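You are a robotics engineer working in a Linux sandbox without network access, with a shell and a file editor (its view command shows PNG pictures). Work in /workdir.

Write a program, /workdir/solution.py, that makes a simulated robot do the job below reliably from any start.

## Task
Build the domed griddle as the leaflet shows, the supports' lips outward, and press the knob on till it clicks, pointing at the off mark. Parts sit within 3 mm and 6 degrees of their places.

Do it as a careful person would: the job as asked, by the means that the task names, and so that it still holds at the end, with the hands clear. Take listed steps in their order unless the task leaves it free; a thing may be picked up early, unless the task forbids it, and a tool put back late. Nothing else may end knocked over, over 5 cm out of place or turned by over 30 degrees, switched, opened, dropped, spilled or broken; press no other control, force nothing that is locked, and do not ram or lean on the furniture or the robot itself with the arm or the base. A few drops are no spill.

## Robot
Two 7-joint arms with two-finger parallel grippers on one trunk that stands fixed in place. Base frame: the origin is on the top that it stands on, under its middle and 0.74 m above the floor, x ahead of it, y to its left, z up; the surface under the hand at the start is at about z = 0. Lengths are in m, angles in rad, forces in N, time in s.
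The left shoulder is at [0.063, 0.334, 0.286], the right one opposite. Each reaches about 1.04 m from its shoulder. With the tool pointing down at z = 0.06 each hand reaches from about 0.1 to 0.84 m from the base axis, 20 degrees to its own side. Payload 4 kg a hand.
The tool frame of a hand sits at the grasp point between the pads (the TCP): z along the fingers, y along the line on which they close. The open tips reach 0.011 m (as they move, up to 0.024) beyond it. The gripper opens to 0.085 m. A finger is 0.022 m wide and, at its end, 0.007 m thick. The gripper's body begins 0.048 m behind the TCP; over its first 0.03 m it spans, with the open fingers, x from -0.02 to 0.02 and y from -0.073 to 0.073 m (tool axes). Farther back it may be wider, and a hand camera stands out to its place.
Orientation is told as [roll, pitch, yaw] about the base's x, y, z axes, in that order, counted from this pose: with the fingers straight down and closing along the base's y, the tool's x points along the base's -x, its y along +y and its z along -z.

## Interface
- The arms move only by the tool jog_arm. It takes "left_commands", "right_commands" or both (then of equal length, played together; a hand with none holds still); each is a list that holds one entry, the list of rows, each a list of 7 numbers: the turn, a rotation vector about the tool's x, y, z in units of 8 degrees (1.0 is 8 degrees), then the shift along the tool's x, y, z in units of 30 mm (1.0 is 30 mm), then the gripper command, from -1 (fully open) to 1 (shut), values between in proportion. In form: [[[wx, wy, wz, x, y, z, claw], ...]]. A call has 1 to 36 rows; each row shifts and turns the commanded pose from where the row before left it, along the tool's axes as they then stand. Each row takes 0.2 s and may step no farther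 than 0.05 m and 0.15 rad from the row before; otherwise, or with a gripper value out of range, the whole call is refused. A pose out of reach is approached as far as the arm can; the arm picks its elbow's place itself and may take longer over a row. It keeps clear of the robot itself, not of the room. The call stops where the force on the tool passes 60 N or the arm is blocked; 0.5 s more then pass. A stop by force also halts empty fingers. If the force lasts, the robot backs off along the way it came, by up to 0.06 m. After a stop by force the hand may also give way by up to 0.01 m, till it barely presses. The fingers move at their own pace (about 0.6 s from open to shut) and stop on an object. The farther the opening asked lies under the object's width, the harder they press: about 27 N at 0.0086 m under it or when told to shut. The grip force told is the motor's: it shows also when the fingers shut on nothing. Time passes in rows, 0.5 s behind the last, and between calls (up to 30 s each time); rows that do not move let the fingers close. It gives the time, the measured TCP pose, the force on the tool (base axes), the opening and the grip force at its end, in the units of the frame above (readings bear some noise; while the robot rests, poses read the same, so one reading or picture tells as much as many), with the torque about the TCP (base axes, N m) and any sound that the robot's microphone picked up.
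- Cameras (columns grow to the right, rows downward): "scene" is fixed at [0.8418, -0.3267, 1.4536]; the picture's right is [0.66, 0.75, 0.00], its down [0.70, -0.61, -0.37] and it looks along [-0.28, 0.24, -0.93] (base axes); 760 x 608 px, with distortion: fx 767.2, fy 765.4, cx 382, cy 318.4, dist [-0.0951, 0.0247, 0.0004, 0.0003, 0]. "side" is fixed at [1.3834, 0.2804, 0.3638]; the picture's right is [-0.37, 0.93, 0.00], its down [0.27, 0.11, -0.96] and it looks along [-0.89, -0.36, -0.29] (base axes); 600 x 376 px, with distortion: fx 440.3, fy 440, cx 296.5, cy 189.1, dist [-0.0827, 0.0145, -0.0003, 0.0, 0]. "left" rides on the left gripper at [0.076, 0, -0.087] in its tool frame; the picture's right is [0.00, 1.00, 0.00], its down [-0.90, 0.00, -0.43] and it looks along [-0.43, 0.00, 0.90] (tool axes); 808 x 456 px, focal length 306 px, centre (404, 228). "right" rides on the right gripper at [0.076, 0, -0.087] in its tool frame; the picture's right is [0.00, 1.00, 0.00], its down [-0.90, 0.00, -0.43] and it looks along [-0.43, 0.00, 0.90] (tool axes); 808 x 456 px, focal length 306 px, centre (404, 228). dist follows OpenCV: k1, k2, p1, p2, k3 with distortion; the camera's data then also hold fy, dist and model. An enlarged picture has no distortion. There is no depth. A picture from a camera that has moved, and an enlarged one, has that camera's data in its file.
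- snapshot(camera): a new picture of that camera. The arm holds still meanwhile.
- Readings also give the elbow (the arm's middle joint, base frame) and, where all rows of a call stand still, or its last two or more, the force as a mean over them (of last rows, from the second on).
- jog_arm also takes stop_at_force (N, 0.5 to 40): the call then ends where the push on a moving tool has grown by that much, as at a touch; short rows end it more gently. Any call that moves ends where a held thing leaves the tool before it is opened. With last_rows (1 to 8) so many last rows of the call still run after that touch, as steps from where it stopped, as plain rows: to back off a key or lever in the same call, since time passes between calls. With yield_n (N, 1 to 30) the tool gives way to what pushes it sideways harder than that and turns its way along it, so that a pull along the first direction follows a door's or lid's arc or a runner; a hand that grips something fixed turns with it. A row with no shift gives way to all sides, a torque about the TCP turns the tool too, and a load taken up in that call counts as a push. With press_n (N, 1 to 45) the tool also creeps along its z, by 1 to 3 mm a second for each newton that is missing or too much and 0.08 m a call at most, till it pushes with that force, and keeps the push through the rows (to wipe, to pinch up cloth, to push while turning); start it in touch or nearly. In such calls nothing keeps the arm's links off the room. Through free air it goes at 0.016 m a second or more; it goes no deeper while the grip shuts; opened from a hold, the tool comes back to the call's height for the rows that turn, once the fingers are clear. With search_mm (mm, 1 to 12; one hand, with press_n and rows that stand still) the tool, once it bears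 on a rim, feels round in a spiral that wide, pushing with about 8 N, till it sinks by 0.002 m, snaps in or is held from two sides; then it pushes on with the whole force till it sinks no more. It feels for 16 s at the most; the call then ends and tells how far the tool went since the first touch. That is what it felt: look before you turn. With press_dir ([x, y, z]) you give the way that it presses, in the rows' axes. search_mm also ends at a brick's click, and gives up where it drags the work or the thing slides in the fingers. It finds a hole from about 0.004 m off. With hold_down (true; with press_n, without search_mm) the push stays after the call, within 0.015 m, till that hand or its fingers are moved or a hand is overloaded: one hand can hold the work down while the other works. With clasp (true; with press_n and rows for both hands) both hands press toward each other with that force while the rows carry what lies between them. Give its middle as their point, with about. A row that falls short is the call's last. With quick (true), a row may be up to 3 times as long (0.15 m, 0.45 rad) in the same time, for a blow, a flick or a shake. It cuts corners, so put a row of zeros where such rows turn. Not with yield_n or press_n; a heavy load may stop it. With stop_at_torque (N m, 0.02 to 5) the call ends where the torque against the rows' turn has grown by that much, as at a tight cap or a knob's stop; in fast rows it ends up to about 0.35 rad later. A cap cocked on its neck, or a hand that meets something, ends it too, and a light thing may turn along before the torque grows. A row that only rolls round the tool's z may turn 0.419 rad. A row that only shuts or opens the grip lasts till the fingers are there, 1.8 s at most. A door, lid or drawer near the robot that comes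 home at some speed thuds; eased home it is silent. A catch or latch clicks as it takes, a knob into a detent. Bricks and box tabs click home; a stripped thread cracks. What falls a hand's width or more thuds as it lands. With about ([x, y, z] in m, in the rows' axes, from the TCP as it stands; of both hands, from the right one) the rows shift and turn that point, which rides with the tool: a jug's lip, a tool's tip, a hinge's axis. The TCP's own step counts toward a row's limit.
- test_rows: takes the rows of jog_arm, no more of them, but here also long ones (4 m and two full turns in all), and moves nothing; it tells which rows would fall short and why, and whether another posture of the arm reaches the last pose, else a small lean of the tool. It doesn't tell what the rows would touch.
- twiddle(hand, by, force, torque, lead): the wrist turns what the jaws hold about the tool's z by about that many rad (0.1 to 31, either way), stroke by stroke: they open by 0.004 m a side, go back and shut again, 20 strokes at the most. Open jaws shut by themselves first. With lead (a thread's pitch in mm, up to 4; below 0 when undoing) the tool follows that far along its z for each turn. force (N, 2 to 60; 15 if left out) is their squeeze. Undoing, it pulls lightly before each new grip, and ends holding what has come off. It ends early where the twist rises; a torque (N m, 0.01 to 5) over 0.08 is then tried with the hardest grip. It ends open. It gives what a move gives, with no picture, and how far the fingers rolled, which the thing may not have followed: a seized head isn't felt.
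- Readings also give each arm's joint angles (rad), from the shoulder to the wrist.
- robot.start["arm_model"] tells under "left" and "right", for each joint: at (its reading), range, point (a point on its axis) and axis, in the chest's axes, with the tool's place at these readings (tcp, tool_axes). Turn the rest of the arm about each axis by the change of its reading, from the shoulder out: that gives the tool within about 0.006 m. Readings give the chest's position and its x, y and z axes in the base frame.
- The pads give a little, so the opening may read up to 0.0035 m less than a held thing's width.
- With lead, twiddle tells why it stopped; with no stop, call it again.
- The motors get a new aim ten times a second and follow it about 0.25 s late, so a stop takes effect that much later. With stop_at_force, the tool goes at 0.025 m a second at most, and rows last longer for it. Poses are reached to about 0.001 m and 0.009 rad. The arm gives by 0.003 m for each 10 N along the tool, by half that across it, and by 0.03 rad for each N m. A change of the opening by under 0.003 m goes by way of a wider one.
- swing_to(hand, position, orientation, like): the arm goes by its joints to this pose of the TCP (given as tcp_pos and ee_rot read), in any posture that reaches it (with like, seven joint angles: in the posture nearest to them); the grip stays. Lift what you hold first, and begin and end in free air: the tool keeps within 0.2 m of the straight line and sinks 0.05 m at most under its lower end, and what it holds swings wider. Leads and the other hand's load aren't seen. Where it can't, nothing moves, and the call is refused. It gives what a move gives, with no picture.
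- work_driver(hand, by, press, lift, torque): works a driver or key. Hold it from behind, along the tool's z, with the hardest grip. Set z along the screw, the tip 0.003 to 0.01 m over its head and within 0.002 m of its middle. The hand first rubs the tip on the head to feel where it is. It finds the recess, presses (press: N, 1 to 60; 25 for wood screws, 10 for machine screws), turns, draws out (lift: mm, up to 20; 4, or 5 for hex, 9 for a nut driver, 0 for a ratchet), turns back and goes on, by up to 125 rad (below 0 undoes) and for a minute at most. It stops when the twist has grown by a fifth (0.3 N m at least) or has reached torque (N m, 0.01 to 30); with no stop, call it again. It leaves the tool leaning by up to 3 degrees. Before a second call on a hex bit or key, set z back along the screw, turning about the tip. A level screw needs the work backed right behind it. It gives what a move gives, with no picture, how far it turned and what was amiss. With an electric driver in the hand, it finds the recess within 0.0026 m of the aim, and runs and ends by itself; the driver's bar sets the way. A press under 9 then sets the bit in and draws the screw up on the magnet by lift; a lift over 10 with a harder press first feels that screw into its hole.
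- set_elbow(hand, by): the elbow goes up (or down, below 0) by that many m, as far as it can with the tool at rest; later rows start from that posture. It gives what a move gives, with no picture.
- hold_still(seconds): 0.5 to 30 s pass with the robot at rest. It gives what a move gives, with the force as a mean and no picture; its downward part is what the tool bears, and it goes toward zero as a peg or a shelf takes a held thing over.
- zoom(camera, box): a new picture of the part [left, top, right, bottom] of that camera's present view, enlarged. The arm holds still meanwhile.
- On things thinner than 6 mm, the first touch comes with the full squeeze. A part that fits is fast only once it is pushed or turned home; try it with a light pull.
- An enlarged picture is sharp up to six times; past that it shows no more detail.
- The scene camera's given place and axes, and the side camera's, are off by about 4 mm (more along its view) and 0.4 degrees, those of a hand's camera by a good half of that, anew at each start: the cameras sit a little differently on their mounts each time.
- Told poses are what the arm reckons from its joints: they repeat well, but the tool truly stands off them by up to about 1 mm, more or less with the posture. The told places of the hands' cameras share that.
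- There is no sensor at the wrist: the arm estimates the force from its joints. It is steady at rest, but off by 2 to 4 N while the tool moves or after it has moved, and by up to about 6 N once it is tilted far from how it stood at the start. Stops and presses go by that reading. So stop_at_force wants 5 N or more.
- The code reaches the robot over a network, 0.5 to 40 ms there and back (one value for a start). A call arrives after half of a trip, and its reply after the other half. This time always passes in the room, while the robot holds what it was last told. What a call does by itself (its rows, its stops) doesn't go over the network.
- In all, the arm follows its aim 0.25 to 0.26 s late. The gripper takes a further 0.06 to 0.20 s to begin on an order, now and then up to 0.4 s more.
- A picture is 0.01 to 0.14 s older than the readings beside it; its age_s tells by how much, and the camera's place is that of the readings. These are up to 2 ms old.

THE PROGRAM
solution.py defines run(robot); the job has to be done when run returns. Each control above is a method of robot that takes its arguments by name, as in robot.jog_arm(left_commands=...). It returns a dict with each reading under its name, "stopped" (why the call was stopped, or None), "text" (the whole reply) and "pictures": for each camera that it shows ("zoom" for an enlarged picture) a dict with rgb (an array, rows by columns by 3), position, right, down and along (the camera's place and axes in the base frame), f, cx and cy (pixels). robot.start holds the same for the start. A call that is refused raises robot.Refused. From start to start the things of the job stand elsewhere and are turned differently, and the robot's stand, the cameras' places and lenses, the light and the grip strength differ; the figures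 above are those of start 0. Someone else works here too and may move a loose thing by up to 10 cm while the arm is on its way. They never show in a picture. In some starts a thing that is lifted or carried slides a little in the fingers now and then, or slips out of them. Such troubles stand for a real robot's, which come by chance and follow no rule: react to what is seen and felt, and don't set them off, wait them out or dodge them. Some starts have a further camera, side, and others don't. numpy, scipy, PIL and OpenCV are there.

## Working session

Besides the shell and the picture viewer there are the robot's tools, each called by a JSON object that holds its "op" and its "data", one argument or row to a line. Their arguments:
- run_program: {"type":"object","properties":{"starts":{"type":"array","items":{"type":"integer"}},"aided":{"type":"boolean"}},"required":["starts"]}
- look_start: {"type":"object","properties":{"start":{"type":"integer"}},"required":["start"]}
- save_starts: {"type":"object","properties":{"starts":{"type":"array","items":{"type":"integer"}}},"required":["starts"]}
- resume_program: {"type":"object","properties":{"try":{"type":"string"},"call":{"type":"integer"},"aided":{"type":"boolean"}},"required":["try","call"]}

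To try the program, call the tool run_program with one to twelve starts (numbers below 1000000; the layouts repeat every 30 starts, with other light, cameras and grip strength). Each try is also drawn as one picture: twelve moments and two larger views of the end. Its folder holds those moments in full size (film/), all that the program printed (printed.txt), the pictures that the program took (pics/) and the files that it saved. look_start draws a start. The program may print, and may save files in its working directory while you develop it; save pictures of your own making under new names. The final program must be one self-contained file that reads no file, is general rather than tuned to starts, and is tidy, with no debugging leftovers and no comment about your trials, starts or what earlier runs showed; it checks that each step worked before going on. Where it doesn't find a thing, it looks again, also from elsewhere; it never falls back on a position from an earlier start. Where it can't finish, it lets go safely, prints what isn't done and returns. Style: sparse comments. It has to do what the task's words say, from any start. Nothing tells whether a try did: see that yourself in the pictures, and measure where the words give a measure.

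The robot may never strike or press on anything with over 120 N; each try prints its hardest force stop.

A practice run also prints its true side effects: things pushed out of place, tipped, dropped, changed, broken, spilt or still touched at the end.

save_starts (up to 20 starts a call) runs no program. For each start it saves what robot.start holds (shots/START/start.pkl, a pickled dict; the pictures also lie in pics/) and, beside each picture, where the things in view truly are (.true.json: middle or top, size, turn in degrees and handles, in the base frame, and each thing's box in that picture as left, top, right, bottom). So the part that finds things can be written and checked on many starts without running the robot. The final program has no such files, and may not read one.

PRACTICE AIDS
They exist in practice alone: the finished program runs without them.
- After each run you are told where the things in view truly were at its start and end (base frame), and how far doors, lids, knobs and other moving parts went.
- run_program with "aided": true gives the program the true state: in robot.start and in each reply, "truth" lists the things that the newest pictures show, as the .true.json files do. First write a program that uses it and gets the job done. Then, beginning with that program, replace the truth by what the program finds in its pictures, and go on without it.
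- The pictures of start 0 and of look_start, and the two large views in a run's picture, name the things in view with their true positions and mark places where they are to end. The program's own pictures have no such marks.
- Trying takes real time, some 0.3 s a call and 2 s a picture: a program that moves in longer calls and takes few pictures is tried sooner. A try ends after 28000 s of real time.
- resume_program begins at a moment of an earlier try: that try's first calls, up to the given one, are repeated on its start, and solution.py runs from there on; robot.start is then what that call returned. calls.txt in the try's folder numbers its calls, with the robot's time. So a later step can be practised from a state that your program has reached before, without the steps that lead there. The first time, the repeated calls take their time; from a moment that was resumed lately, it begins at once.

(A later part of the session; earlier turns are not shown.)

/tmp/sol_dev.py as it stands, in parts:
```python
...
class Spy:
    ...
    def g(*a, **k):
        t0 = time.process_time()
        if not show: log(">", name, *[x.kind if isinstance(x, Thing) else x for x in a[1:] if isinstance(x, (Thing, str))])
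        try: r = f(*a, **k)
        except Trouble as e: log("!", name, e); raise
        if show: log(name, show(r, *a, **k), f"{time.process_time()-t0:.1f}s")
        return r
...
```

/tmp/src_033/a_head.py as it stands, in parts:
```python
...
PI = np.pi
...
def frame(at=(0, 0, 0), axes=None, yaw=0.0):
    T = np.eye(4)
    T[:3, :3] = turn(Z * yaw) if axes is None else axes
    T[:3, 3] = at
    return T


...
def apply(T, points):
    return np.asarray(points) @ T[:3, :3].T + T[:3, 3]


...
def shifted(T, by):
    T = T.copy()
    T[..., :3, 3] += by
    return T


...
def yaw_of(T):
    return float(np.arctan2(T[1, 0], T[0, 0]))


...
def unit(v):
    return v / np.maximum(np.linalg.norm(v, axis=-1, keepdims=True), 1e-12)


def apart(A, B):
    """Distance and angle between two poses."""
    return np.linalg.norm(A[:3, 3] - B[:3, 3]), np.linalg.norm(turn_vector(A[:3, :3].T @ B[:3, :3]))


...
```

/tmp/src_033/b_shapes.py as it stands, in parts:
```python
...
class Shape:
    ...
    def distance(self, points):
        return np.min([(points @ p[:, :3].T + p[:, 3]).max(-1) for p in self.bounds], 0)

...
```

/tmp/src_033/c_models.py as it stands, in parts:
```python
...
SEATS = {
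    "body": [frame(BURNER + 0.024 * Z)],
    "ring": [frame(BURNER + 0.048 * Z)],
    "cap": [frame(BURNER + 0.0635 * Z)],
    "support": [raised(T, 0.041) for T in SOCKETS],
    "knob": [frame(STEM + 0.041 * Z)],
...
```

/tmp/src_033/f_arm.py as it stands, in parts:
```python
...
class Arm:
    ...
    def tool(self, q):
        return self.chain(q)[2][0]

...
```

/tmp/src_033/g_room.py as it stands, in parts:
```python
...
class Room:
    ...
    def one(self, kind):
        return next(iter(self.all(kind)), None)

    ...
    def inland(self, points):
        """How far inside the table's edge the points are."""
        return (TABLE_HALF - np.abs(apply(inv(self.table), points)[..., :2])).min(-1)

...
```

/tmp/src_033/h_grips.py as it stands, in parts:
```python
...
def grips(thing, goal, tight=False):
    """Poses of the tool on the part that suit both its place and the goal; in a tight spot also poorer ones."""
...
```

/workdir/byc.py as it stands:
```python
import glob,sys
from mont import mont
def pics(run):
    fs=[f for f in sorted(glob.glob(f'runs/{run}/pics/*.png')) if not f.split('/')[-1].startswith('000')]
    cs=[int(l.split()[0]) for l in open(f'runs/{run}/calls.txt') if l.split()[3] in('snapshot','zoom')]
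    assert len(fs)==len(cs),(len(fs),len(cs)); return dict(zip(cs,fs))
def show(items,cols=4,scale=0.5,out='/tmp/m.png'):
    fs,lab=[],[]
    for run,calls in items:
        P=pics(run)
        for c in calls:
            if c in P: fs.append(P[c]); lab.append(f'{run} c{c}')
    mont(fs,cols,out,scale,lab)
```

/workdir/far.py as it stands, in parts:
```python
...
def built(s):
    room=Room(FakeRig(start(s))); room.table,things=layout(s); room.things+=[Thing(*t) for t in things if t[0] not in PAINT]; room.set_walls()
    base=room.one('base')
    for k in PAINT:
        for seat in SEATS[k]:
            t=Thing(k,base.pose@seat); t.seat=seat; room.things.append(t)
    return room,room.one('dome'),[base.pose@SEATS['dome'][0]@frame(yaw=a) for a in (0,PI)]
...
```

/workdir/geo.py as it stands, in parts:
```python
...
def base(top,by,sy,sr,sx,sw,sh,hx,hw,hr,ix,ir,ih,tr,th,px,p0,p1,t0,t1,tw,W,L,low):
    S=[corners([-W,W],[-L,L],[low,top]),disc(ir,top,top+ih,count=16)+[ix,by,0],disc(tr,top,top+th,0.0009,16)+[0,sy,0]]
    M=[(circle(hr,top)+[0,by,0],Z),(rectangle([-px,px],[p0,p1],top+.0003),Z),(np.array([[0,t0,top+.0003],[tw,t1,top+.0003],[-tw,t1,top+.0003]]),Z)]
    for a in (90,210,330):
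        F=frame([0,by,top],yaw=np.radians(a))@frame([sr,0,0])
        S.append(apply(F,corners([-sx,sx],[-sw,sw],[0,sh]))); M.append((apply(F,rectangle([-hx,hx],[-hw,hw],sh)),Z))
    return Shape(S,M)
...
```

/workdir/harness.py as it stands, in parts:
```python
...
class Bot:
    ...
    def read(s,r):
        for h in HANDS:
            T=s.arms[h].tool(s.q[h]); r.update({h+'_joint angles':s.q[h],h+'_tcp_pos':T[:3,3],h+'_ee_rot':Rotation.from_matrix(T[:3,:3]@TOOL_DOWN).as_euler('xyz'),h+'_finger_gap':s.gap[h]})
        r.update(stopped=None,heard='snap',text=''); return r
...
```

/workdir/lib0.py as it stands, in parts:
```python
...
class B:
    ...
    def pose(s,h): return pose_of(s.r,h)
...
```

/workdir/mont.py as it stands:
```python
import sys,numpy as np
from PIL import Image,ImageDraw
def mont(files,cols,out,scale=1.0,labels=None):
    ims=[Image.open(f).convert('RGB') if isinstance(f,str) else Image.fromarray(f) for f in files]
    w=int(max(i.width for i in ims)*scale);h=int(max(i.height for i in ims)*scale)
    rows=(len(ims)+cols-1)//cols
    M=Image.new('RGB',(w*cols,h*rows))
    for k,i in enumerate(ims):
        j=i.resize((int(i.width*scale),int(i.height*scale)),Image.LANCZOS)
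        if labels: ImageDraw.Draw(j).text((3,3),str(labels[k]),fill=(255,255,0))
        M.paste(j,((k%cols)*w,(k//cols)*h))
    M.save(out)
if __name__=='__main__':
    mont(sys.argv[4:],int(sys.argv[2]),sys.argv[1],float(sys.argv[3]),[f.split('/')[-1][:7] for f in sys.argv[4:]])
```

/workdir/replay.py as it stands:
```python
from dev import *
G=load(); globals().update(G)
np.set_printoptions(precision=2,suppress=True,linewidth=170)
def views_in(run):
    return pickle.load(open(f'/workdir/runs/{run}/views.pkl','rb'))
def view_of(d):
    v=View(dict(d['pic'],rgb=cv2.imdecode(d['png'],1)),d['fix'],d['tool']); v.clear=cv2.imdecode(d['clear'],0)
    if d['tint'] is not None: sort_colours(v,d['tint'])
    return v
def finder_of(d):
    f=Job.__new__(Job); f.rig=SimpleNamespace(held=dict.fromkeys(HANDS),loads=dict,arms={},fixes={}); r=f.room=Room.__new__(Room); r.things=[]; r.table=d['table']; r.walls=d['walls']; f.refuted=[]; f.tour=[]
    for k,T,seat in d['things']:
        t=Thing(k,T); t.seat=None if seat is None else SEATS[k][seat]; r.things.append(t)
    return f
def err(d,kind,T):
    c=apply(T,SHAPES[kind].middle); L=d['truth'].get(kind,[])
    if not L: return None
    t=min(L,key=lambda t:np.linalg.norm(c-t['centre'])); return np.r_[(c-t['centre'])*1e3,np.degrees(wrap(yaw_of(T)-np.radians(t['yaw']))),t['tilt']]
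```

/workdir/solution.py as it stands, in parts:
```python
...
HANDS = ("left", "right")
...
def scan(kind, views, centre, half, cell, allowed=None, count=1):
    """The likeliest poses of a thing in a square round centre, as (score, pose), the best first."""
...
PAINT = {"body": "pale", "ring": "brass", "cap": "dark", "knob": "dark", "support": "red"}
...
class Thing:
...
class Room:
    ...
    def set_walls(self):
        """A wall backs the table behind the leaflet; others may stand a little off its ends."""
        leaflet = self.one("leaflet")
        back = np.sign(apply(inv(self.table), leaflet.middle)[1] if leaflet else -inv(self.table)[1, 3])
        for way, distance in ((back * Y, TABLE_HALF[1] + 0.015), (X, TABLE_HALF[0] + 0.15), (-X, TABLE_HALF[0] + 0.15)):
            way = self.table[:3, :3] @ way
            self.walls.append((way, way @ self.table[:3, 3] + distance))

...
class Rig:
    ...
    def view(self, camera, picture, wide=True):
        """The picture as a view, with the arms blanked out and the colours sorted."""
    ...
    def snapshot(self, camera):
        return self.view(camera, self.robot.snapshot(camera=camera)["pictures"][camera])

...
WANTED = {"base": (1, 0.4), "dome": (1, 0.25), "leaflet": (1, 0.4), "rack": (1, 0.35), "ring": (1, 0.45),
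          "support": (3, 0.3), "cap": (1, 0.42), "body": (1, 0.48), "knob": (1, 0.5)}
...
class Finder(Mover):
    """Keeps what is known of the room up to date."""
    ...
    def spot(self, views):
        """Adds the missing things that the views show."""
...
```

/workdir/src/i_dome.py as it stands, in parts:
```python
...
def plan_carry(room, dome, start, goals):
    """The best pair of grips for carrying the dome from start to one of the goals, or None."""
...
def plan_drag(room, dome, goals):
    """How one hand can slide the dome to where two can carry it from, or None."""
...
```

```bash
cd /workdir && export OMP_NUM_THREADS=1 OPENBLAS_NUM_THREADS=1 && cat > far2.py <<'EOF'
from far import *
mode=sys.argv[1]; rng=np.random.default_rng(int(sys.argv[2])); N=int(sys.argv[3])
n=dict(carry=0,drag=0,none=0)
for s in ([int(x) for x in sys.argv[4:]] or STARTS):
    room,dome,G=built(s); base=room.one('base'); D0,B0=dome.pose,base.pose; seated=[t for t in room.things if t.seat is not None]
    k=0
    for it in range(60):
        if k>=N: break
        a=rng.uniform(0,2*PI); d=rng.uniform(0.06,0.1)*np.array([np.cos(a),np.sin(a),0])
        if mode=='dome':
            if d@unit(D0[:3,3])<0 and rng.random()<0.75: continue
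            dome.pose=shifted(D0,d)@frame(yaw=rng.uniform(-.5,.5))
            if room.inland(dome.middle)<0.1: continue
        else:
            base.pose=shifted(B0,d)@frame(yaw=rng.uniform(-.3,.3))
            for t in seated: t.pose=base.pose@t.seat
            G=[base.pose@SEATS['dome'][0]@frame(yaw=a) for a in (0,PI)]
            P=apply(base.pose,base.shape.points[::10])
            if room.inland(P).min()<0 or min(t.distance(P).min() for t in room.things if t is not base and t.seat is None)<0.01: continue
        P=apply(dome.pose,dome.shape.points[::4])
        if min(t.distance(P).min() for t in room.things if t is not dome)<0.008: continue
        k+=1; t0=time.time()
        r='carry' if plan_carry(room,dome,dome.pose,G) else None
        if not r:
            p=plan_drag(room,dome,G); r='drag' if p else 'none'
            (h,w),=p.grips.items() if p else [(0,0)]
            print(s,r,'dome',dome.pose[:2,3].round(3).tolist(),round(np.degrees(yaw_of(dome.pose))),'base',base.pose[:2,3].round(3).tolist(),round(np.degrees(yaw_of(base.pose))),
              (f'{h} w{w.width} lean{np.degrees(np.arccos(-w.tool[2,2]*.99999)):.0f} by{(p.goal[:2,3]-dome.pose[:2,3]).round(2)} {np.degrees(apart(p.goal,dome.pose)[1]):.0f}' if p else ''),f'{time.time()-t0:.0f}s',flush=True)
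        n[r]+=1
print(n)
EOF
timeout 570 python3 far2.py dome 0 5 > /tmp/far_dome.txt; grep -c drag /tmp/far_dome.txt; cat /tmp/far_dome.txt | cut -c1-140
```

```text
85
0 drag dome [0.883, -0.025] 78 base [0.495, -0.087] -179 right w0.018 lean30 by[-0.16  0.  ] 15 2s
0 drag dome [0.876, -0.072] 26 base [0.495, -0.087] -179 right w0.068 lean15 by[-0.16  0.16] 45 3s
0 drag dome [0.853, 0.026] 62 base [0.495, -0.087] -179 right w0.068 lean15 by[-0.2  0.2] 15 3s
1 drag dome [0.487, 0.488] -61 base [0.347, 0.165] -134 left w0.068 lean0 by[ 0.   -0.08] 75 6s
2 drag dome [0.292, 0.52] 15 base [0.281, 0.113] -84 left w0.068 lean15 by[ 0.   -0.12] 75 3s
2 drag dome [0.258, 0.541] 3 base [0.281, 0.113] -84 left w0.068 lean15 by[ 0.   -0.12] 75 3s
7 drag dome [0.9, 0.029] -61 base [0.47, -0.078] -167 left w0.068 lean30 by[-0.2  -0.04] 30 2s
7 drag dome [0.798, 0.136] -49 base [0.47, -0.078] -167 left w0.068 lean0 by[-0.2   0.08] 75 3s
7 drag dome [0.849, 0.129] -32 base [0.47, -0.078] -167 left w0.068 lean0 by[-0.16 -0.12] 60 3s
8 drag dome [0.939, -0.073] 120 base [0.542, 0.021] -175 left w0.068 lean45 by[-0.16  0.08] 30 2s
8 drag dome [0.913, -0.037] 114 base [0.542, 0.021] -175 left w0.068 lean45 by[-0.12 -0.04] 15 2s
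8 drag dome [0.892, -0.032] 68 base [0.542, 0.021] -175 right w0.068 lean30 by[-0.12  0.08] 15 2s
8 drag dome [0.906, -0.14] 93 base [0.542, 0.021] -175 left w0.018 lean45 by[-0.12  0.12] 0 2s
9 drag dome [0.844, -0.049] 133 base [0.449, 0.038] 165 left w0.068 lean15 by[-0.16 -0.04] 30 2s
10 drag dome [0.799, -0.091] -145 base [0.456, -0.091] -179 right w0.068 lean0 by[-0.12  0.04] 60 3s
10 drag dome [0.852, -0.029] -136 base [0.456, -0.091] -179 right w0.018 lean15 by[-0.2   0.16] 30 2s
10 drag dome [0.737, -0.114] -145 base [0.456, -0.091] -179 right w0.068 lean0 by[-0.04  0.08] 60 4s
10 drag dome [0.781, -0.092] -143 base [0.456, -0.091] -179 right w0.068 lean0 by[-0.08  0.04] 60 3s
12 drag dome [0.905, -0.112] -162 base [0.485, -0.014] 29 right w0.068 lean15 by[-0.16  0.12] 75 3s
12 drag dome [0.774, 0.024] 178 base [0.485, -0.014] 29 left w0.068 lean0 by[-0.04  0.  ] 90 5s
12 drag dome [0.864, -0.119] 177 base [0.485, -0.014] 29 left w0.068 lean30 by[-0.16  0.2 ] 90 3s
12 drag dome [0.92, -0.088] 166 base [0.485, -0.014] 29 left w0.068 lean30 by[-0.2   0.12] 75 2s
12 drag dome [0.871, -0.104] 155 base [0.485, -0.014] 29 left w0.068 lean15 by[-0.16  0.2 ] 75 3s
14 drag dome [0.871, 0.114] 177 base [0.468, 0.012] -17 left w0.068 lean15 by[-0.16 -0.08] 90 3s
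14 drag dome [0.844, -0.04] 171 base [0.468, 0.012] -17 left w0.068 lean15 by[-0.16 -0.04] 75 3s
14 drag dome [0.887, 0.068] 170 base [0.468, 0.012] -17 left w0.068 lean15 by[-0.2  -0.12] 75 2s
14 drag dome [0.838, -0.026] -176 base [0.468, 0.012] -17 right w0.018 lean15 by[-0.16 -0.08] 75 2s
14 drag dome [0.875, 0.045] 147 base [0.468, 0.012] -17 left w0.068 lean15 by[-0.16 -0.12] 45 2s
15 drag dome [0.261, 0.561] -3 base [0.367, 0.217] -84 left w0.068 lean45 by[-0.08 -0.08] 75 4s
15 drag dome [0.318, 0.57] 21 base [0.367, 0.217] -84 left w0.068 lean0 by[-0.08 -0.08] 60 4s
15 drag dome [0.258, 0.473] -24 base [0.367, 0.217] -84 left w0.068 lean45 by[-0.04  0.  ] 60 4s
16 drag dome [0.897, -0.053] 75 base [0.505, -0.06] 23 left w0.018 lean45 by[-0.2   0.16] 0 2s
17 drag dome [0.953, -0.085] -50 base [0.438, 0.095] 15 left w0.068 lean45 by[-0.2  0. ] 30 2s
17 drag dome [0.936, -0.022] -57 base [0.438, 0.095] 15 left w0.068 lean45 by[-0.2  0. ] 30 2s
17 drag dome [0.934, -0.179] -64 base [0.438, 0.095] 15 left w0.068 lean60 by[-0.2   0.08] 15 2s
17 drag dome [0.966, -0.15] -93 base [0.438, 0.095] 15 right w0.018 lean45 by[-0.2   0.16] 0 2s
18 drag dome [0.66, 0.373] 88 base [0.336, 0.145] -133 left w0.068 lean0 by[-0.12 -0.04] 30 4s
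18 drag dome [0.669, 0.361] 88 base [0.336, 0.145] -133 left w0.068 lean0 by[-0.12 -0.04] 30 4s
19 drag dome [0.418, 0.586] -149 base [0.41, 0.213] -92 left w0.068 lean15 by[-0.2  -0.16] 45 3s
19 drag dome [0.329, 0.554] -155 base [0.41, 0.213] -92 left w0.068 lean15 by[-0.12 -0.08] 60 4s
19 drag dome [0.412, 0.574] -142 base [0.41, 0.213] -92 left w0.068 lean15 by[-0.2  -0.12] 45 3s
19 drag dome [0.458, 0.53] -177 base [0.41, 0.213] -92 left w0.068 lean0 by[-0.2  -0.08] 60 4s
20 drag dome [0.497, 0.467] 149 base [0.323, 0.147] -144 left w0.068 lean0 by[ 0.04 -0.16] 75 4s
21 drag dome [0.904, 0.119] 87 base [0.544, 0.011] -94 left w0.018 lean30 by[-0.08 -0.08] 0 2s
21 drag dome [0.945, 0.008] 65 base [0.544, 0.011] -94 left w0.018 lean60 by[-0.12  0.08] 15 2s
21 drag dome [0.906, -0.046] 50 base [0.544, 0.011] -94 right w0.018 lean45 by[-0.08  0.04] 45 2s
21 drag dome [0.934, -0.002] 80 base [0.544, 0.011] -94 left w0.018 lean45 by[-0.12  0.08] 0 2s
21 drag dome [0.954, 0.029] 83 base [0.544, 0.011] -94 left w0.018 lean45 by[-0.16  0.  ] 0 2s
22 drag dome [0.296, 0.627] 17 base [0.353, 0.18] -78 left w0.068 lean30 by[-0.08 -0.2 ] 90 4s
22 drag dome [0.343, 0.618] 47 base [0.353, 0.18] -78 left w0.068 lean15 by[-0.12 -0.16] 30 4s
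22 drag dome [0.24, 0.601] 19 base [0.353, 0.18] -78 left w0.068 lean15 by[ 0.   -0.16] 60 3s
22 drag dome [0.259, 0.504] 21 base [0.353, 0.18] -78 left w0.068 lean15 by[-0.04 -0.08] 75 3s
22 drag dome [0.345, 0.605] 36 base [0.353, 0.18] -78 left w0.068 lean15 by[-0.08 -0.2 ] 15 3s
23 drag dome [0.573, 0.49] 53 base [0.315, 0.127] -127 left w0.068 lean0 by[-0.08 -0.16] 0 4s
23 drag dome [0.598, 0.452] 94 base [0.315, 0.127] -127 left w0.068 lean0 by[-0.04 -0.16] 45 4s
23 drag dome [0.589, 0.447] 104 base [0.315, 0.127] -127 left w0.068 lean0 by[-0.04 -0.16] 45 4s
23 drag dome [0.487, 0.497] 67 base [0.315, 0.127] -127 left w0.068 lean0 by[ 0.   -0.16] 15 4s
24 drag dome [0.623, 0.404] -167 base [0.318, 0.141] -133 left w0.068 lean0 by[-0.08 -0.08] 30 4s
25 drag dome [0.791, 0.149] -52 base [0.513, 0.031] 92 left w0.018 lean15 by[-0.04  0.04] 60 5s
25 drag dome [0.907, 0.05] -57 base [0.513, 0.031] 92 left w0.068 lean30 by[-0.12 -0.08] 30 2s
25 drag dome [0.856, 0.162] -38 base [0.513, 0.031] 92 left w0.018 lean15 by[-0.08 -0.08] 60 3s
25 drag dome [0.853, 0.165] -42 base [0.513, 0.031] 92 left w0.018 lean15 by[-0.08 -0.08] 60 3s
27 drag dome [0.431, 0.586] 170 base [0.372, 0.183] -118 left w0.068 lean15 by[-0.2  -0.16] 90 3s
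27 drag dome [0.348, 0.66] -175 base [0.372, 0.183] -118 left w0.068 lean0 by[-0.08 -0.2 ] 60 3s
27 drag dome [0.384, 0.622] -160 base [0.372, 0.183] -118 left w0.068 lean0 by[-0.12 -0.16] 45 3s
27 drag dome [0.385, 0.628] -177 base [0.372, 0.183] -118 left w0.068 lean15 by[-0.16 -0.2 ] 75 3s
28 drag dome [0.422, 0.542] 25 base [0.287, 0.179] 170 left w0.068 lean0 by[-0.04 -0.12] 0 4s
28 drag dome [0.365, 0.572] -1 base [0.287, 0.179] 170 left w0.068 lean0 by[ 0.   -0.12] 45 5s
29 drag dome [0.849, 0.066] 124 base [0.407, -0.01] -178 left w0.068 lean15 by[-0.2  -0.12] 15 3s
29 drag dome [0.787, 0.003] 146 base [0.407, -0.01] -178 left w0.068 lean0 by[-0.12 -0.04] 45 3s
29 drag dome [0.865, 0.064] 120 base [0.407, -0.01] -178 left w0.068 lean15 by[-0.2   0.04] 45 3s
41 drag dome [0.862, -0.025] -65 base [0.502, -0.039] 173 left w0.068 lean30 by[-0.12 -0.04] 15 2s
41 drag dome [0.908, 0.132] -87 base [0.502, -0.039] 173 left w0.018 lean30 by[-0.16 -0.04] 15 2s
41 drag dome [0.905, 0.146] -61 base [0.502, -0.039] 173 left w0.068 lean30 by[-0.16 -0.12] 30 2s
43 drag dome [0.961, -0.139] 76 base [0.573, -0.019] -162 right w0.018 lean30 by[-0.16  0.16] 15 2s
43 drag dome [0.876, -0.174] 76 base [0.573, -0.019] -162 left w0.018 lean45 by[-0.08  0.2 ] 15 3s
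43 drag dome [0.922, -0.028] 65 base [0.573, -0.019] -162 left w0.018 lean45 by[-0.16  0.16] 15 2s
43 drag dome [0.946, -0.121] 80 base [0.573, -0.019] -162 right w0.018 lean30 by[-0.16  0.2 ] 0 2s
43 drag dome [0.958, -0.048] 105 base [0.573, -0.019] -162 left w0.018 lean45 by[-0.16  0.08] 15 2s
163 drag dome [0.913, -0.008] 108 base [0.573, -0.019] -162 left w0.018 lean30 by[-0.12  0.08] 30 2s
163 drag dome [0.95, -0.056] 83 base [0.573, -0.019] -162 right w0.018 lean45 by[-0.16  0.12] 0 2s
163 drag dome [0.936, -0.147] 115 base [0.573, -0.019] -162 left w0.068 lean60 by[-0.12  0.12] 15 3s
163 drag dome [0.921, -0.167] 77 base [0.573, -0.019] -162 left w0.018 lean60 by[-0.12  0.2 ] 0 2s
163 drag dome [0.927, -0.043] 116 base [0.573, -0.019] -162 left w0.018 lean45 by[-0.12  0.08] 30 2s
{'carry': 71, 'drag': 84, 'none': 0}
```

```bash
cd /workdir && export OMP_NUM_THREADS=1 OPENBLAS_NUM_THREADS=1 && cat build.sh && cat > resumehook.py <<'EOF'

FORCE = 0
_survey = Finder.survey
def survey(s):
    rig, room = s.rig, s.room
    views = [rig.view(camera, rig.state["pictures"][camera]) for camera in ("scene", *HANDS)]
    room.table = scan("table", views, (0.35, 0), 0.5, 0.012)[0][1]
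    keep = dict(WANTED)
    for k in PAINT: del WANTED[k]
    s.spot(views); WANTED.update(keep); room.set_walls()
    base = room.one("base")
    for k in PAINT:
        for seat in SEATS[k]:
            t = Thing(k, base.pose @ seat); t.seat, t.rough = seat, False; room.things.append(t)
Finder.survey = survey
_run2 = run
def run(robot):
    st = dict(robot.start); print([k for k in st if not k.startswith(("left", "right"))])
    st["pictures"] = {c: robot.snapshot(camera=c)["pictures"][c] for c in ("scene", *HANDS)}
    st.setdefault("arm_model", ARM_MODEL)
    class R:
        start = st; Refused = robot.Refused
        def __getattr__(s, n): return getattr(robot, n)
    _run2(R())
EOF
./build.sh dev && python3 - <<'EOF'
from dev import *
m=start(163)['arm_model']
open('solution.py','a').write("\nARM_MODEL = "+json.dumps(m,default=lambda a:np.array(a).tolist())+"\n"+open('resumehook.py').read())
EOF
(timeout 1500 python3 far2.py base 1 4 > /tmp/far_base.txt 2>&1 &) ; sed -n 196,216p runs/034_start163/calls.txt
```

```text
#!/bin/sh
cd /workdir; cat src/*.py > solution.py
[ "$1" = dev ] && cat devhook.py >> solution.py
python3 -m py_compile solution.py && rm -rf __pycache__
196 342.1 s snapshot
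197 342.4 s zoom
198 342.7 s zoom
199 342.9 s zoom
200 343.2 s zoom
201 343.5 s zoom
202 346.0 s swing_to
203 346.0 s snapshot
204 367.6 s swing_to
205 369.6 s swing_to
206 369.6 s snapshot
207 370.0 s zoom
208 370.3 s zoom
209 370.5 s zoom
210 370.8 s zoom
211 371.1 s zoom
212 373.0 s swing_to
213 373.0 s snapshot
214 373.3 s zoom
215 375.6 s swing_to
216 375.7 s snapshot
```

{"op": "resume_program", "data": {
  "try": "034_start163",
  "call": 216,
  "aided": true
}}

```text
start 163: the program crashed; ended at 376 s after 0 calls; force stops 0; side effects: none; picture: runs/036_start163/film.png
truly, at the start (base frame, m): griddle base middle [0.573, -0.019, 0.034], turned -162.0 degrees; burner body middle [0.303, 0.015, 0.016], turned 100.0 degrees; flame ring middle [0.117, 0.119, 0.011], turned 54.0 degrees; burner cap middle [-0.003, -0.16, 0.009], turned -158.0 degrees; dome support middle [0.295, -0.115, 0.026], turned -103.0 degrees; dome support middle [0.264, -0.057, 0.026], turned 30.0 degrees; dome support middle [0.211, -0.304, 0.026], turned 174.0 degrees; griddle dome middle [0.883, -0.09, 0.028], turned 93.0 degrees; control knob middle [0.149, -0.064, 0.011], turned 95.0 degrees; leaflet middle [0.519, -0.323, 0.133], turned -175.0 degrees
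truly, at the end (base frame, m): griddle base middle [0.573, -0.019, 0.034], turned -162.0 degrees; burner body middle [0.574, -0.042, 0.04], turned -163.0 degrees; flame ring middle [0.58, -0.04, 0.059], turned 12.0 degrees; burner cap middle [0.581, -0.04, 0.072], turned -81.0 degrees; dome support middle [0.609, -0.133, 0.067], turned -72.0 degrees; dome support middle [0.646, 0.032, 0.067], turned 48.0 degrees; dome support middle [0.485, -0.019, 0.067], turned 167.0 degrees; griddle dome middle [0.941, -0.082, 0.028], turned 92.0 degrees; control knob middle [0.541, 0.082, 0.052], turned -162.0 degrees; leaflet middle [0.519, -0.323, 0.133], turned -175.0 degrees
frozen runpy>", line 294, in run_path
  File "<frozen runpy>", line 98, in _run_module_code
  File "<frozen runpy>", line 88, in _run_code
  File "solution.py", line 2323, in <module>
    ARM_MODEL = {"left": {"at": [0.47473, 0.2255, -0.27245, 1.48789, 0.06039, 1.43658, 2.39337], "range": [[-3.05433, 3.05433], [-2.19911, 2.19911], [-3.05433, 3.05433], [0.03491, 2.53073], [-3.05433, 3.05433], [-2.04204, 2.04204], [-3.05433, 3.05433]], "point": [[0.06, 0.33, -0.1283], [0.0625, 0.3348, 0.0], [0.1072, 0.3189, 0.2051], [0.1448, 0.2927, 0.4105], [0.2918, 0.1475, 0.383], [0.3686, 0.0759, 0.3688], [0.3684, 0.0757, 0.2013]], "axis": [[0.0, 0.0, -1.0], [0.457, 0.8895, 0.0], [0.1989, -0.1022, 0.9747], [0.6734, 0.7368, -0.0602], [0.7261, -0.6745, -0.1339], [0.6806, 0.7327, -0.0003], [-0.0003, -0.0001, -1.0]], "slides": [false, false, false, false, false, false, false], "tcp": [0.3684, 0.0757, 0.0593], "tool_axes": [[-1.0, 0.0002, 0.0003], [0.0002, 1.0, -0.0001], [-0.0003, -0.0001, -1.0]]}, "right": {"at": [-1.92161, -0.78226, -1.14703, 1.72299, -0.71297, 1.74987, -2.37661], "range": [[-3.05433, 3.05433], [-2.19911, 2.19911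], [-3.05433, 3.05433], [0.03491, 2.53073], [-3.05433, 3.05433], [-2.04204, 2.04204], [-3.05433, 3.05433]], "point": [[0.06, -0.33, -0.1283], [0.055, -0.3282, 0.0], [0.0999, -0.1867, 0.1493], [0.1548, -0.0444, 0.2944], [0.3067, -0.1834, 0.3276], [0.3821, -0.2554, 0.3465], [0.3824, -0.2552, 0.1791]], "axis": [[0.0, 0.0, 1.0], [0.9391, -0.3436, 0.0], [-0.2422, -0.662, -0.7093], [0.6084, 0.4658, -0.6426], [-0.7103, 0.6808, -0.179], [0.6918, 0.7221, 0.0012], [-0.0015, -0.0003, 1.0]], "slides": [false, false, false, false, false, false, false], "tcp": [0.3826, -0.2551, 0.037], "tool_axes": [[-1.0, -0.001, -0.0015], [-0.001, 1.0, 0.0003], [0.0015, 0.0003, -1.0]]}}
                                                                                                                                                                                                                                                                                                                                                                                                                                                                                                                                                                                                                                                            ^^^^^
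NameError: name 'false' is not defined. Did you mean: 'False'?
```

```bash
cd /workdir && sed -i 's/^ARM_MODEL = /false = False\nARM_MODEL = /' solution.py && python3 -c "import solution" && rm -rf __pycache__; cat /tmp/far_base.txt | grep -v " drag " ; wc -l /tmp/far_base.txt
```

```text
{'carry': 68, 'drag': 56, 'none': 0}
57 /tmp/far_base.txt
```

{"op": "resume_program", "data": {
  "try": "034_start163",
  "call": 216,
  "aided": true
}}

```text
start 163: the program ran to its end; ended at 518 s after 87 calls; force stops 0; side effects: none; picture: runs/037_start163/film.png
truly, at the start (base frame, m): griddle base middle [0.573, -0.019, 0.034], turned -162.0 degrees; burner body middle [0.303, 0.015, 0.016], turned 100.0 degrees; flame ring middle [0.117, 0.119, 0.011], turned 54.0 degrees; burner cap middle [-0.003, -0.16, 0.009], turned -158.0 degrees; dome support middle [0.295, -0.115, 0.026], turned -103.0 degrees; dome support middle [0.264, -0.057, 0.026], turned 30.0 degrees; dome support middle [0.211, -0.304, 0.026], turned 174.0 degrees; griddle dome middle [0.883, -0.09, 0.028], turned 93.0 degrees; control knob middle [0.149, -0.064, 0.011], turned 95.0 degrees; leaflet middle [0.519, -0.323, 0.133], turned -175.0 degrees
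truly, at the end (base frame, m): griddle base middle [0.573, -0.019, 0.034], turned -162.0 degrees; burner body middle [0.574, -0.042, 0.04], turned -163.0 degrees; flame ring middle [0.58, -0.04, 0.059], turned 12.0 degrees; burner cap middle [0.581, -0.04, 0.072], turned -81.0 degrees; dome support middle [0.609, -0.133, 0.067], turned -72.0 degrees; dome support middle [0.646, 0.032, 0.067], turned 48.0 degrees; dome support middle [0.485, -0.019, 0.067], turned 168.0 degrees; griddle dome middle [0.58, -0.04, 0.11], turned 18.0 degrees; control knob middle [0.541, 0.082, 0.052], turned -162.0 degrees; leaflet middle [0.519, -0.323, 0.133], turned -175.0 degrees
['stopped', 'text', 'clock', 'chest position', 'chest axes', 'taken', 'truth', 'pictures', 'arm_model']
The griddle is built.
calls 84 clock 517.7
```

```bash
cd /workdir && sed -n '/fit_dome/,$p' runs/037_start163/log.txt | cut -c1-210 | head -110
```

```text
[ 14  415.7] > fit_dome
[ 14  415.7] > inspect
[ 15  415.7]   . swing 0 r[568.7 -26.6 188.4] F[ 2.3 -0.4  0.3] g0.032 dq0.03  
[ 16  418.0] measure_base [573.2 -18.5   0.1] yaw-162.4 up[ 0. -0.  1.] ERR[0.2 0.5 2.6] dyaw-0.4 tilt0 share0.57 0.2s
[ 17  418.0] sits cap True off [-0.3  1.  -0.1] yaw-179.8 up[-0. -0.  1.] col0.82 edg0.74 ERR[-0.4 -0.8 -0. ] dyaw98.8 tilt0 0.3s
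[ 18  418.0] sits knob False off [ -0.3 129.5  22.4] yaw-179.8 up[-0. -0.  1.] col0.82 edg0.74 ERR[  39.6 -122.8   22. ] dyaw179.8 tilt0 0.1s
[ 19  418.0] sits support True off [ 0.1 -0.5 -0. ] yaw0.2 up[-0.   -0.01  1.  ] col0.91 edg0.83 ERR[ 0.3 -0.2 -0.1] dyaw-0.3 tilt0 0.2s
[ 20  418.0] sits support False off [0. 0. 0.] yaw0.0 up[0. 0. 1.] col0.00 edg0.00 ERR[-0.2  0.  -0.1] dyaw-0.4 tilt0 0.2s
[ 21  418.0] sits support True off [-0.5  0.4 -0. ] yaw0.7 up[-0.    0.01  1.  ] col0.90 edg0.84 ERR[ 0.2 -0.2 -0.1] dyaw1.3 tilt0 0.2s
[ 21  418.0] > check knob
[ 22  418.0]   . swing 0 l[611.6 479.8 338.5] F[ 1.5 -3.7  0.4] g0.0421 dq0.00  
[ 23  421.6]   . swing 0 r[542.8  90.8 152.8] F[ 0.8 -1.6  0.3] g0.032 dq0.02  
[ 24  423.0] measure_base [573.5 -18.7  -0.1] yaw-162.3 up[0. 0. 1.] ERR[0.5 0.4 2.4] dyaw-0.3 tilt0 share0.69 0.2s
[ 25  423.0] sits knob True off [-0.   0.4  0.1] yaw-0.1 up[-0. -0.  1.] col0.49 edg0.75 ERR[ 0.4 -0.1 -0.5] dyaw-0.4 tilt0 0.2s
[ 25  423.0] > check support
[ 26  423.0]   . swing 0 r[ 464.5 -218.6  317.2] F[ 2.4 -0.2 -0.4] g0.032 dq0.04  
[ 27  426.4]   . swing 0 l[649.7  39.1 167.8] F[ 2.  -0.5 -0.7] g0.0421 dq0.03  
[ 28  429.1] measure_base [572.9 -18.9  -0.1] yaw-162.4 up[ 0. -0.  1.] ERR[-0.1  0.1  2.4] dyaw-0.4 tilt0 share0.84 0.2s
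[ 29  429.1] sits support True off [-0.2 -0.9  0. ] yaw0.3 up[-0.   -0.01  1.  ] col0.88 edg0.84 ERR[-0.1 -0.9 -0.2] dyaw-0.1 tilt0 0.2s
[ 30  429.1]   . swing 0 r[ 842.5 -162.2  173.1] F[2.2 1.1 0.2] g0.032 dq0.02  
[ 31  432.5] dome fit [941.2 -81.3  -0.1] yaw92.8 up[-0.  0.  1.]  ERR[ 0.2  0.7 -0.7] dyaw0.8 tilt0 share0.57
[ 31  432.5] plan_carry NONE 0.2s
[ 31  432.5] plan_carry c1.5 [579.7 -40.4  81.6] yaw17.6 up[-0.  0.  1.] left w0.018 lean15 q[ 0.03  1.08 -0.39  0.77  0.38  1.09 -0.11]..[ 0.2   1.07 -0.67  0.67  0.41  1.32  0.69] right w0.018 lean15 q[ 0.46 
[ 31  432.5] plan_drag c3.3 [781.2  78.7  -0.1] yaw77.8 up[-0.  0.  1.] left w0.018 lean45 q[ 0.54  1.21  0.37  0.7   0.1   0.57 -0.65]..[ 0.12  0.86 -0.03  1.59  0.37 -0.1  -0.31] 1.7s
[ 32  432.5]   . jog_a 1 l[649.8  39.4 167.8] F[ 1.4 -0.8 -0.5] g0.032   
[ 33  436.2]   . swing 0 l[903.4  47.2 119.9] F[-1.2 -0.8 -1.1] g0.032 dq0.03  
[ 34  443.5] dome fit [940.6 -82.   -0. ] yaw92.4 up[-0. -0.  1.]  ERR[-0.4 -0.  -0.7] dyaw0.4 tilt0 share0.73
[ 35  443.5]   . jog_a 1 l[904.7  46.1 119.4] F[-0.3 -1.7 -2.1] g0.032   
[ 36  445.0]   . jog_a 21 stop_=7 l[927.4  46.6  37.6] F[-3.5 -2.5 -1.8] g0.032   
[ 37  449.8]   . jog_a 1 l[927.5  46.9  37.7] F[-5.3 -1.5  0.9] g0.0179   
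[ 38  450.7]   . test every row is in reach
[ 39  450.7]   . jog_a 15 l[800.5 206.6  39.5] F[-1.8 -2.5 -2.1] g0.0179   
[ 39  454.3] carry q[ 0.15  0.99  0.01  1.54  0.32 -0.19 -0.27] q[ 0.08  0.99 -0.02  0.87 -0.44  0.83 -2.3 ] 0.0s
[ 40  454.3]   . test every row is in reach
[ 41  454.3]   . jog_a 2 l[800.7 206.5  38. ] F[-1.1 -2.2 -0.2] g0.0179   
[ 41  455.3] carry q[ 0.15  1.    0.01  1.54  0.32 -0.19 -0.27] q[ 0.08  0.99 -0.02  0.87 -0.44  0.83 -2.3 ] 0.0s
[ 42  455.3]   . jog_a 1 l[799.8 207.3  36.7] F[-1.6 -1.9 -0.3] g0.0345   
[ 43  456.4]   . jog_a 8 l[769.9 213.8 139. ] F[-0.7 -3.  -0.5] g0.0345   
[ 43  458.7] > fit_dome
[ 43  458.7] > inspect
[ 44  458.7]   . swing 0 r[571.3 -26.9 188.5] F[ 0.9 -0.1  0.2] g0.032 dq0.04  
[ 45  461.0] measure_base [573.  -18.2   0. ] yaw-162.3 up[ 0. -0.  1.] ERR[-0.   0.7  2.5] dyaw-0.3 tilt0 share0.68 0.2s
[ 46  461.0] sits cap True off [-0.2  1.1 -0.1] yaw-179.7 up[-0. -0.  1.] col0.74 edg0.80 ERR[-0.6 -0.6 -0.1] dyaw99.0 tilt0 0.3s
[ 47  461.0] sits knob False off [ -0.2 129.6  22.4] yaw-179.7 up[-0. -0.  1.] col0.74 edg0.80 ERR[  39.4 -122.6   21.9] dyaw180.0 tilt0 0.1s
[ 48  461.0] sits support True off [ 0.1 -1.   0. ] yaw-0.4 up[-0.01 -0.01  1.  ] col0.92 edg0.83 ERR[-0.  -0.  -0.2] dyaw-0.8 tilt0 0.2s
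[ 49  461.0] sits support False off [0. 0. 0.] yaw-0.0 up[0. 0. 1.] col0.00 edg0.00 ERR[-0.5  0.4 -0.1] dyaw-0.3 tilt0 0.2s
[ 50  461.0] sits support True off [-0.3  0.4 -0. ] yaw0.8 up[-0.    0.01  1.  ] col0.88 edg0.85 ERR[-0.2 -0.1 -0.1] dyaw1.4 tilt0 0.2s
[ 50  461.0] > check knob
[ 51  461.0]   . swing 0 l[611.4 479.4 338.3] F[-0.5 -1.4 -2. ] g0.0345 dq0.01  
[ 52  466.8]   . swing 0 r[539.5  90.3 152.9] F[ 1.6 -1.7  0.6] g0.032 dq0.02  
[ 53  468.8] measure_base [573.6 -18.5  -0. ] yaw-162.2 up[ 0. -0.  1.] ERR[0.6 0.5 2.5] dyaw-0.2 tilt0 share0.67 0.2s
[ 54  468.8] sits knob True off [0.1 0.2 0.1] yaw-0.2 up[ 0.   -0.01  1.  ] col0.45 edg0.73 ERR[ 0.3  0.1 -0.5] dyaw-0.5 tilt0 0.2s
[ 54  468.8] > check support
[ 55  468.8]   . swing 0 r[ 464.8 -217.3  317.4] F[ 1.9 -0.9  0. ] g0.032 dq0.01  
[ 56  472.8]   . swing 0 l[640.1  37.4 167.7] F[ 1.3 -2.   0.3] g0.0345 dq0.02  
[ 57  475.5] measure_base [572.9 -19.2   0.1] yaw-162.4 up[0. 0. 1.] ERR[-0.1 -0.2  2.6] dyaw-0.4 tilt0 share0.67 0.2s
[ 58  475.5] sits support True off [ 0.  -0.4  0. ] yaw-0.6 up[-0.   -0.01  1.  ] col0.87 edg0.84 ERR[-0.4 -0.6 -0.1] dyaw-1.0 tilt0 0.2s
[ 59  475.5]   . swing 0 l[750.4  88.4 223.4] F[-0.1 -2.2  0.7] g0.0345 dq0.01  
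[ 60  478.4] dome fit [781.9  77.5   1.7] yaw78.1 up[-0.01 -0.    1.  ]  ERR[-0.2 -0.3  1. ] dyaw0.1 tilt0 share0.87
[ 60  478.4] plan_carry c1.5 [579.8 -40.6  81.8] yaw17.6 up[-0. -0.  1.] left w0.018 lean15 q[ 0.03  1.07 -0.39  0.77  0.37  1.08 -0.11]..[ 0.2   1.07 -0.67  0.67  0.41  1.32  0.69] right w0.018 lean15 q[ 0.46 
[ 61  478.4]   . jog_a 1 l[750.4  88.5 223.3] F[ 0.1 -1.6  0.6] g0.0324 r[ 464.8 -217.5  317.3] F[ 1.3 -0.5  1.6] g0.032   
[ 62  482.2]   . swing 0 l[797.8 207.6 121.6] F[ 0.5 -0.7 -0.8] g0.0324 dq0.03  
[ 63  484.0]   . swing 0 r[744.8 -46.4 121.5] F[ 0.4  0.3 -0.2] g0.032 dq0.01  
[ 65  488.7] dome fit [781.6  77.4   1.6] yaw78.2 up[-0.01 -0.    1.  ]  ERR[-0.4 -0.4  0.9] dyaw0.2 tilt0 share0.59
[ 66  488.7]   . jog_a 1 l[797.8 207.4 121.7] F[ 1.1 -1.4 -1.2] g0.0324 r[744.8 -47.6 121.4] F[ 0.4 -0.4 -0.7] g0.032   
[ 67  491.1]   . jog_a 21 stop_=7 l[805.1 205.2  36.8] F[-0.6 -2.2 -1.1] g0.0324 r[751.9 -49.3  37.8] F[ 0.8 -0.7  0.2] g0.032   
[ 68  495.8]   . jog_a 1 l[804.9 205.1  37. ] F[-0.9 -1.3 -0.6] g0.0179 r[752.  -49.3  38. ] F[ 0.3 -0.4  1.3] g0.0179   
[ 69  497.0]   . test every row is in reach
[ 70  497.0]   . jog_a 26 l[701.9   2.1 152.3] F[ 1.5 -0.7 -1.8] g0.0179 r[454.6 -77.4 151.6] F[ 0.5 -0.5 -0.9] g0.0179   
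[ 70  502.9] carry q[ 0.2   1.09 -0.64  0.72  0.39  1.24  0.69] q[ 0.93  0.62  0.33  1.59  0.07  1.06 -1.95] 0.0s
[ 72  502.9] measure_base [573.4 -18.9   0.1] yaw-162.6 up[0. 0. 1.] ERR[0.4 0.1 2.6] dyaw-0.6 tilt0 share0.57 0.4s
[ 72  502.9] dome fit [579.9 -41.  115.9] yaw17.7 up[ 0. -0.  1.]  ERR[-0.3  0.1  1.2] dyaw-0.3 tilt0 share0.75
[ 73  502.9]   . test every row is in reach
[ 74  502.9]   . jog_a 4 l[702.4   2.1 134.3] F[ 1.  -0.5 -2.6] g0.0179 r[455.  -76.5 133.4] F[ 1.2 -1.4 -0.9] g0.0179   
[ 74  507.5] carry q[ 0.2   1.1  -0.63  0.75  0.39  1.2   0.69] q[ 0.93  0.64  0.33  1.61  0.06  1.01 -1.96] 0.0s
[ 76  507.5] measure_base [573.3 -18.6   0.1] yaw-162.6 up[0. 0. 1.] ERR[0.3 0.4 2.6] dyaw-0.6 tilt0 share0.66 0.5s
[ 76  507.5] dome fit [580.2 -40.5  97.8] yaw17.6 up[ 0.01 -0.    1.  ]  ERR[-0.   0.5  1.1] dyaw-0.4 tilt1 share0.76
[ 77  507.5]   . test every row is in reach
[ 78  507.5]   . jog_a 3 l[702.4   2.1 134.6] F[ 0.2 -0.7 -2.3] g0.0179 r[455.  -76.5 133.4] F[ 2.8 -1.7 -2.2] g0.0179   
[ 78  512.1] carry q[ 0.19  1.1  -0.63  0.75  0.39  1.2   0.69] q[ 0.93  0.64  0.33  1.61  0.06  1.01 -1.96] 0.0s
[ 79  512.1]   . test every row is in reach
[ 80  512.1]   . jog_a 11 stop_=6 l[702.7   2.6 119.9] F[ 0.1 -0.8 -2.1] g0.0179 r[455.1 -76.2 120.1] F[ 0.7 -1.1 -2.5] g0.0179  STOP in row 11 (right hand): touch 
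[ 80  514.8] carry q[ 0.19  1.12 -0.63  0.76  0.39  1.18  0.7 ] q[ 0.93  0.66  0.33  1.62  0.06  0.98 -1.96] 0.0s
[ 81  514.8]   . jog_a 1 l[702.7   2.6 120. ] F[ 0.3 -1.1 -1. ] g0.034 r[455.1 -76.3 120.1] F[ 0.6 -0.6  0.6] g0.034   
[ 82  515.9]   . jog_a 6 l[700.9   7.2 184.7] F[ 1.6 -1.9 -1.2] g0.034 r[452.9 -71.4 185.2] F[ 0.8 -0.9  0.4] g0.034   
[ 84  517.7] measure_base [572.5 -19.1   0.1] yaw-162.5 up[0. 0. 1.] ERR[-0.5 -0.1  2.6] dyaw-0.5 tilt0 share0.50 0.4s
[ 84  517.7] dome fit [579.7 -40.2  82.8] yaw17.8 up[-0.01 -0.    1.  ]  ERR[-0.1 -0.1  0.1] dyaw-0.2 tilt0 share0.62
```

View /workdir/runs/037_start163/film.png

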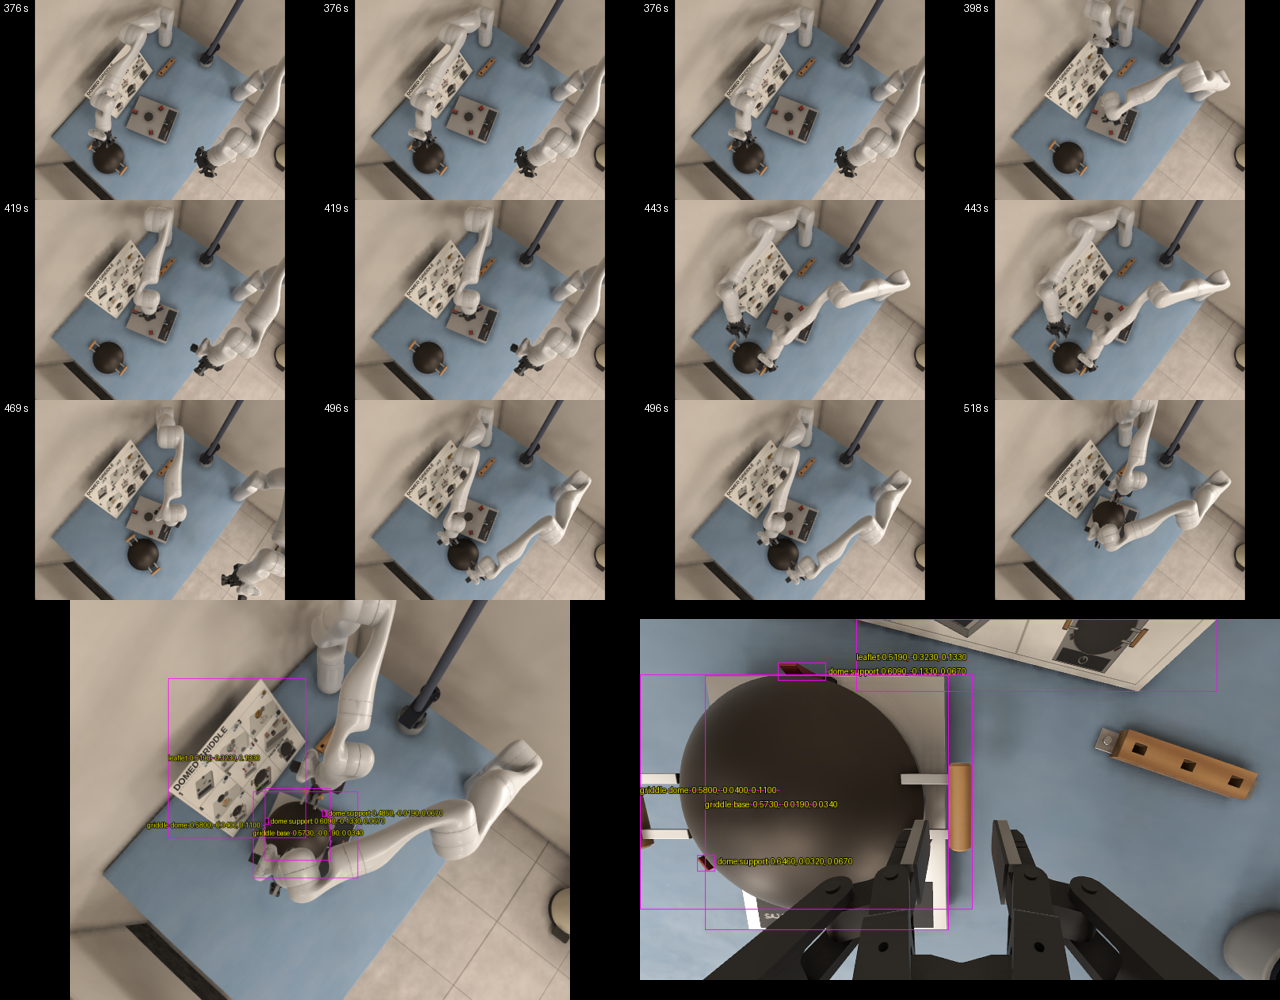

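```bash
cd /workdir && cat >> solution.py <<'EOF'
_hg = handle_grips
def handle_grips(side, steep): return [g for g in _hg(side, steep) if not steep or (g.width < 0.03 and g.cost > 1)]
EOF
python3 -c "import solution" && rm -rf __pycache__; cat unaided.py | head -40; awk '{print $1,$2,$4}' runs/034_start173/calls.txt | sed -n 30,230p | awk '{printf "%s:%s:%s ", $1,int($2),substr($3,1,3)} END{print ""}'
```

```text
from replay import *
from byc import pics
def uview(run,call,gap=0.085,tint=None):
    P=pics(run); p=loadpic(P[call]); v=View(p)
    v.tool=v.told@inv(frame(CAMERA_AT,CAMERA_AXES))
    v.draw(v.clear,[apply(v.tool,s) for s in hand_outline(gap)],0)
    if tint is None:
        for c in sorted(P,reverse=True):
            if c<=call and 'zoom' not in P[c] and 'scene' not in P[c]:
                w=View(loadpic(P[c])); w.tool=w.told@inv(frame(CAMERA_AT,CAMERA_AXES)); w.draw(w.clear,[apply(w.tool,s) for s in hand_outline(gap)],0)
                tint=table_tint(w)
                if tint is not None: break
    sort_colours(v,tint); return v
30:70:zoo 31:73:jog 32:74:jog 33:78:jog 34:79:jog 35:81:jog 36:81:zoo 37:85:swi 38:87:swi 39:89:swi 40:89:sna 41:90:zoo 42:93:jog 43:95:swi 44:95:zoo 45:96:jog 46:100:jog 47:102:jog 48:104:jog 49:106:jog 50:106:sna 51:108:swi 52:110:swi 53:118:swi 54:118:sna 55:120:zoo 56:122:swi 57:124:swi 58:125:swi 59:128:swi 60:128:sna 61:129:zoo 62:132:jog 63:137:swi 64:140:swi 65:142:swi 66:146:swi 67:153:swi 68:161:swi 69:163:swi 70:163:sna 71:165:zoo 72:167:swi 73:168:swi 74:170:swi 75:170:zoo 76:174:jog 77:179:swi 78:180:swi 79:185:swi 80:185:zoo 81:186:jog 82:191:jog 83:193:jog 84:195:jog 85:197:swi 86:208:jog 87:228:swi 88:231:swi 89:238:jog 90:239:jog 91:242:jog 92:245:swi 93:245:sna 94:249:zoo 95:254:swi 96:254:zoo 97:258:jog 98:262:swi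 99:266:swi 100:268:swi 101:271:swi 102:271:zoo 103:272:jog 104:276:jog 105:277:jog 106:279:jog 107:282:swi 108:285:swi 109:287:jog 110:290:jog 111:291:jog 112:293:jog 113:296:swi 114:297:swi 115:297:sna 116:299:zoo 117:302:swi 118:305:swi 119:308:swi 120:309:zoo 121:314:jog 122:318:swi 123:322:swi 124:326:swi 125:327:swi 126:328:swi 127:328:zoo 128:329:jog 129:334:jog 130:335:jog 131:337:jog 132:339:swi 133:341:jog 134:343:jog 135:345:jog 136:347:jog 137:348:swi 138:348:sna 139:349:zoo 140:357:swi 141:357:zoo 142:362:jog 143:366:swi 144:370:swi 145:370:zoo 146:371:jog 147:376:jog 148:377:jog 149:379:jog 150:380:jog 151:380:sna 152:384:swi 153:387:swi 154:390:swi 155:392:swi 156:394:swi 157:396:swi 158:398:swi 159:398:sna 160:399:zoo 161:404:swi 162:406:swi 163:408:swi 164:412:swi 165:415:swi 166:417:swi 167:417:sna 168:418:zoo 169:422:jog 170:425:swi 171:430:swi 172:430:zoo 173:431:jog 174:436:jog 175:438:jog 176:441:jog 177:442:jog 178:442:sna 179:445:swi 180:446:swi 181:448:swi 182:451:swi 183:454:swi 184:456:swi 185:458:swi 186:460:swi 187:460:sna 188:461:zoo 189:466:swi 190:468:swi 191:470:swi 192:473:swi 193:475:swi 194:477:swi 195:478:swi 196:478:sna 197:480:zoo 198:485:jog 199:486:swi 200:486:zoo 201:487:jog 202:492:jog 203:494:jog 204:496:jog 205:499:swi 206:500:jog 207:503:jog 208:504:jog 209:506:jog 210:508:swi 211:508:sna 212:510:zoo 213:516:swi 214:516:zoo 215:520:jog 216:523:swi 217:528:swi 218:528:zoo 219:529:jog 220:534:jog 221:536:jog 222:538:jog 223:542:swi 224:545:swi 225:547:swi 226:550:swi 227:552:jog 228:554:jog 229:555:jog 230:558:jog 
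```

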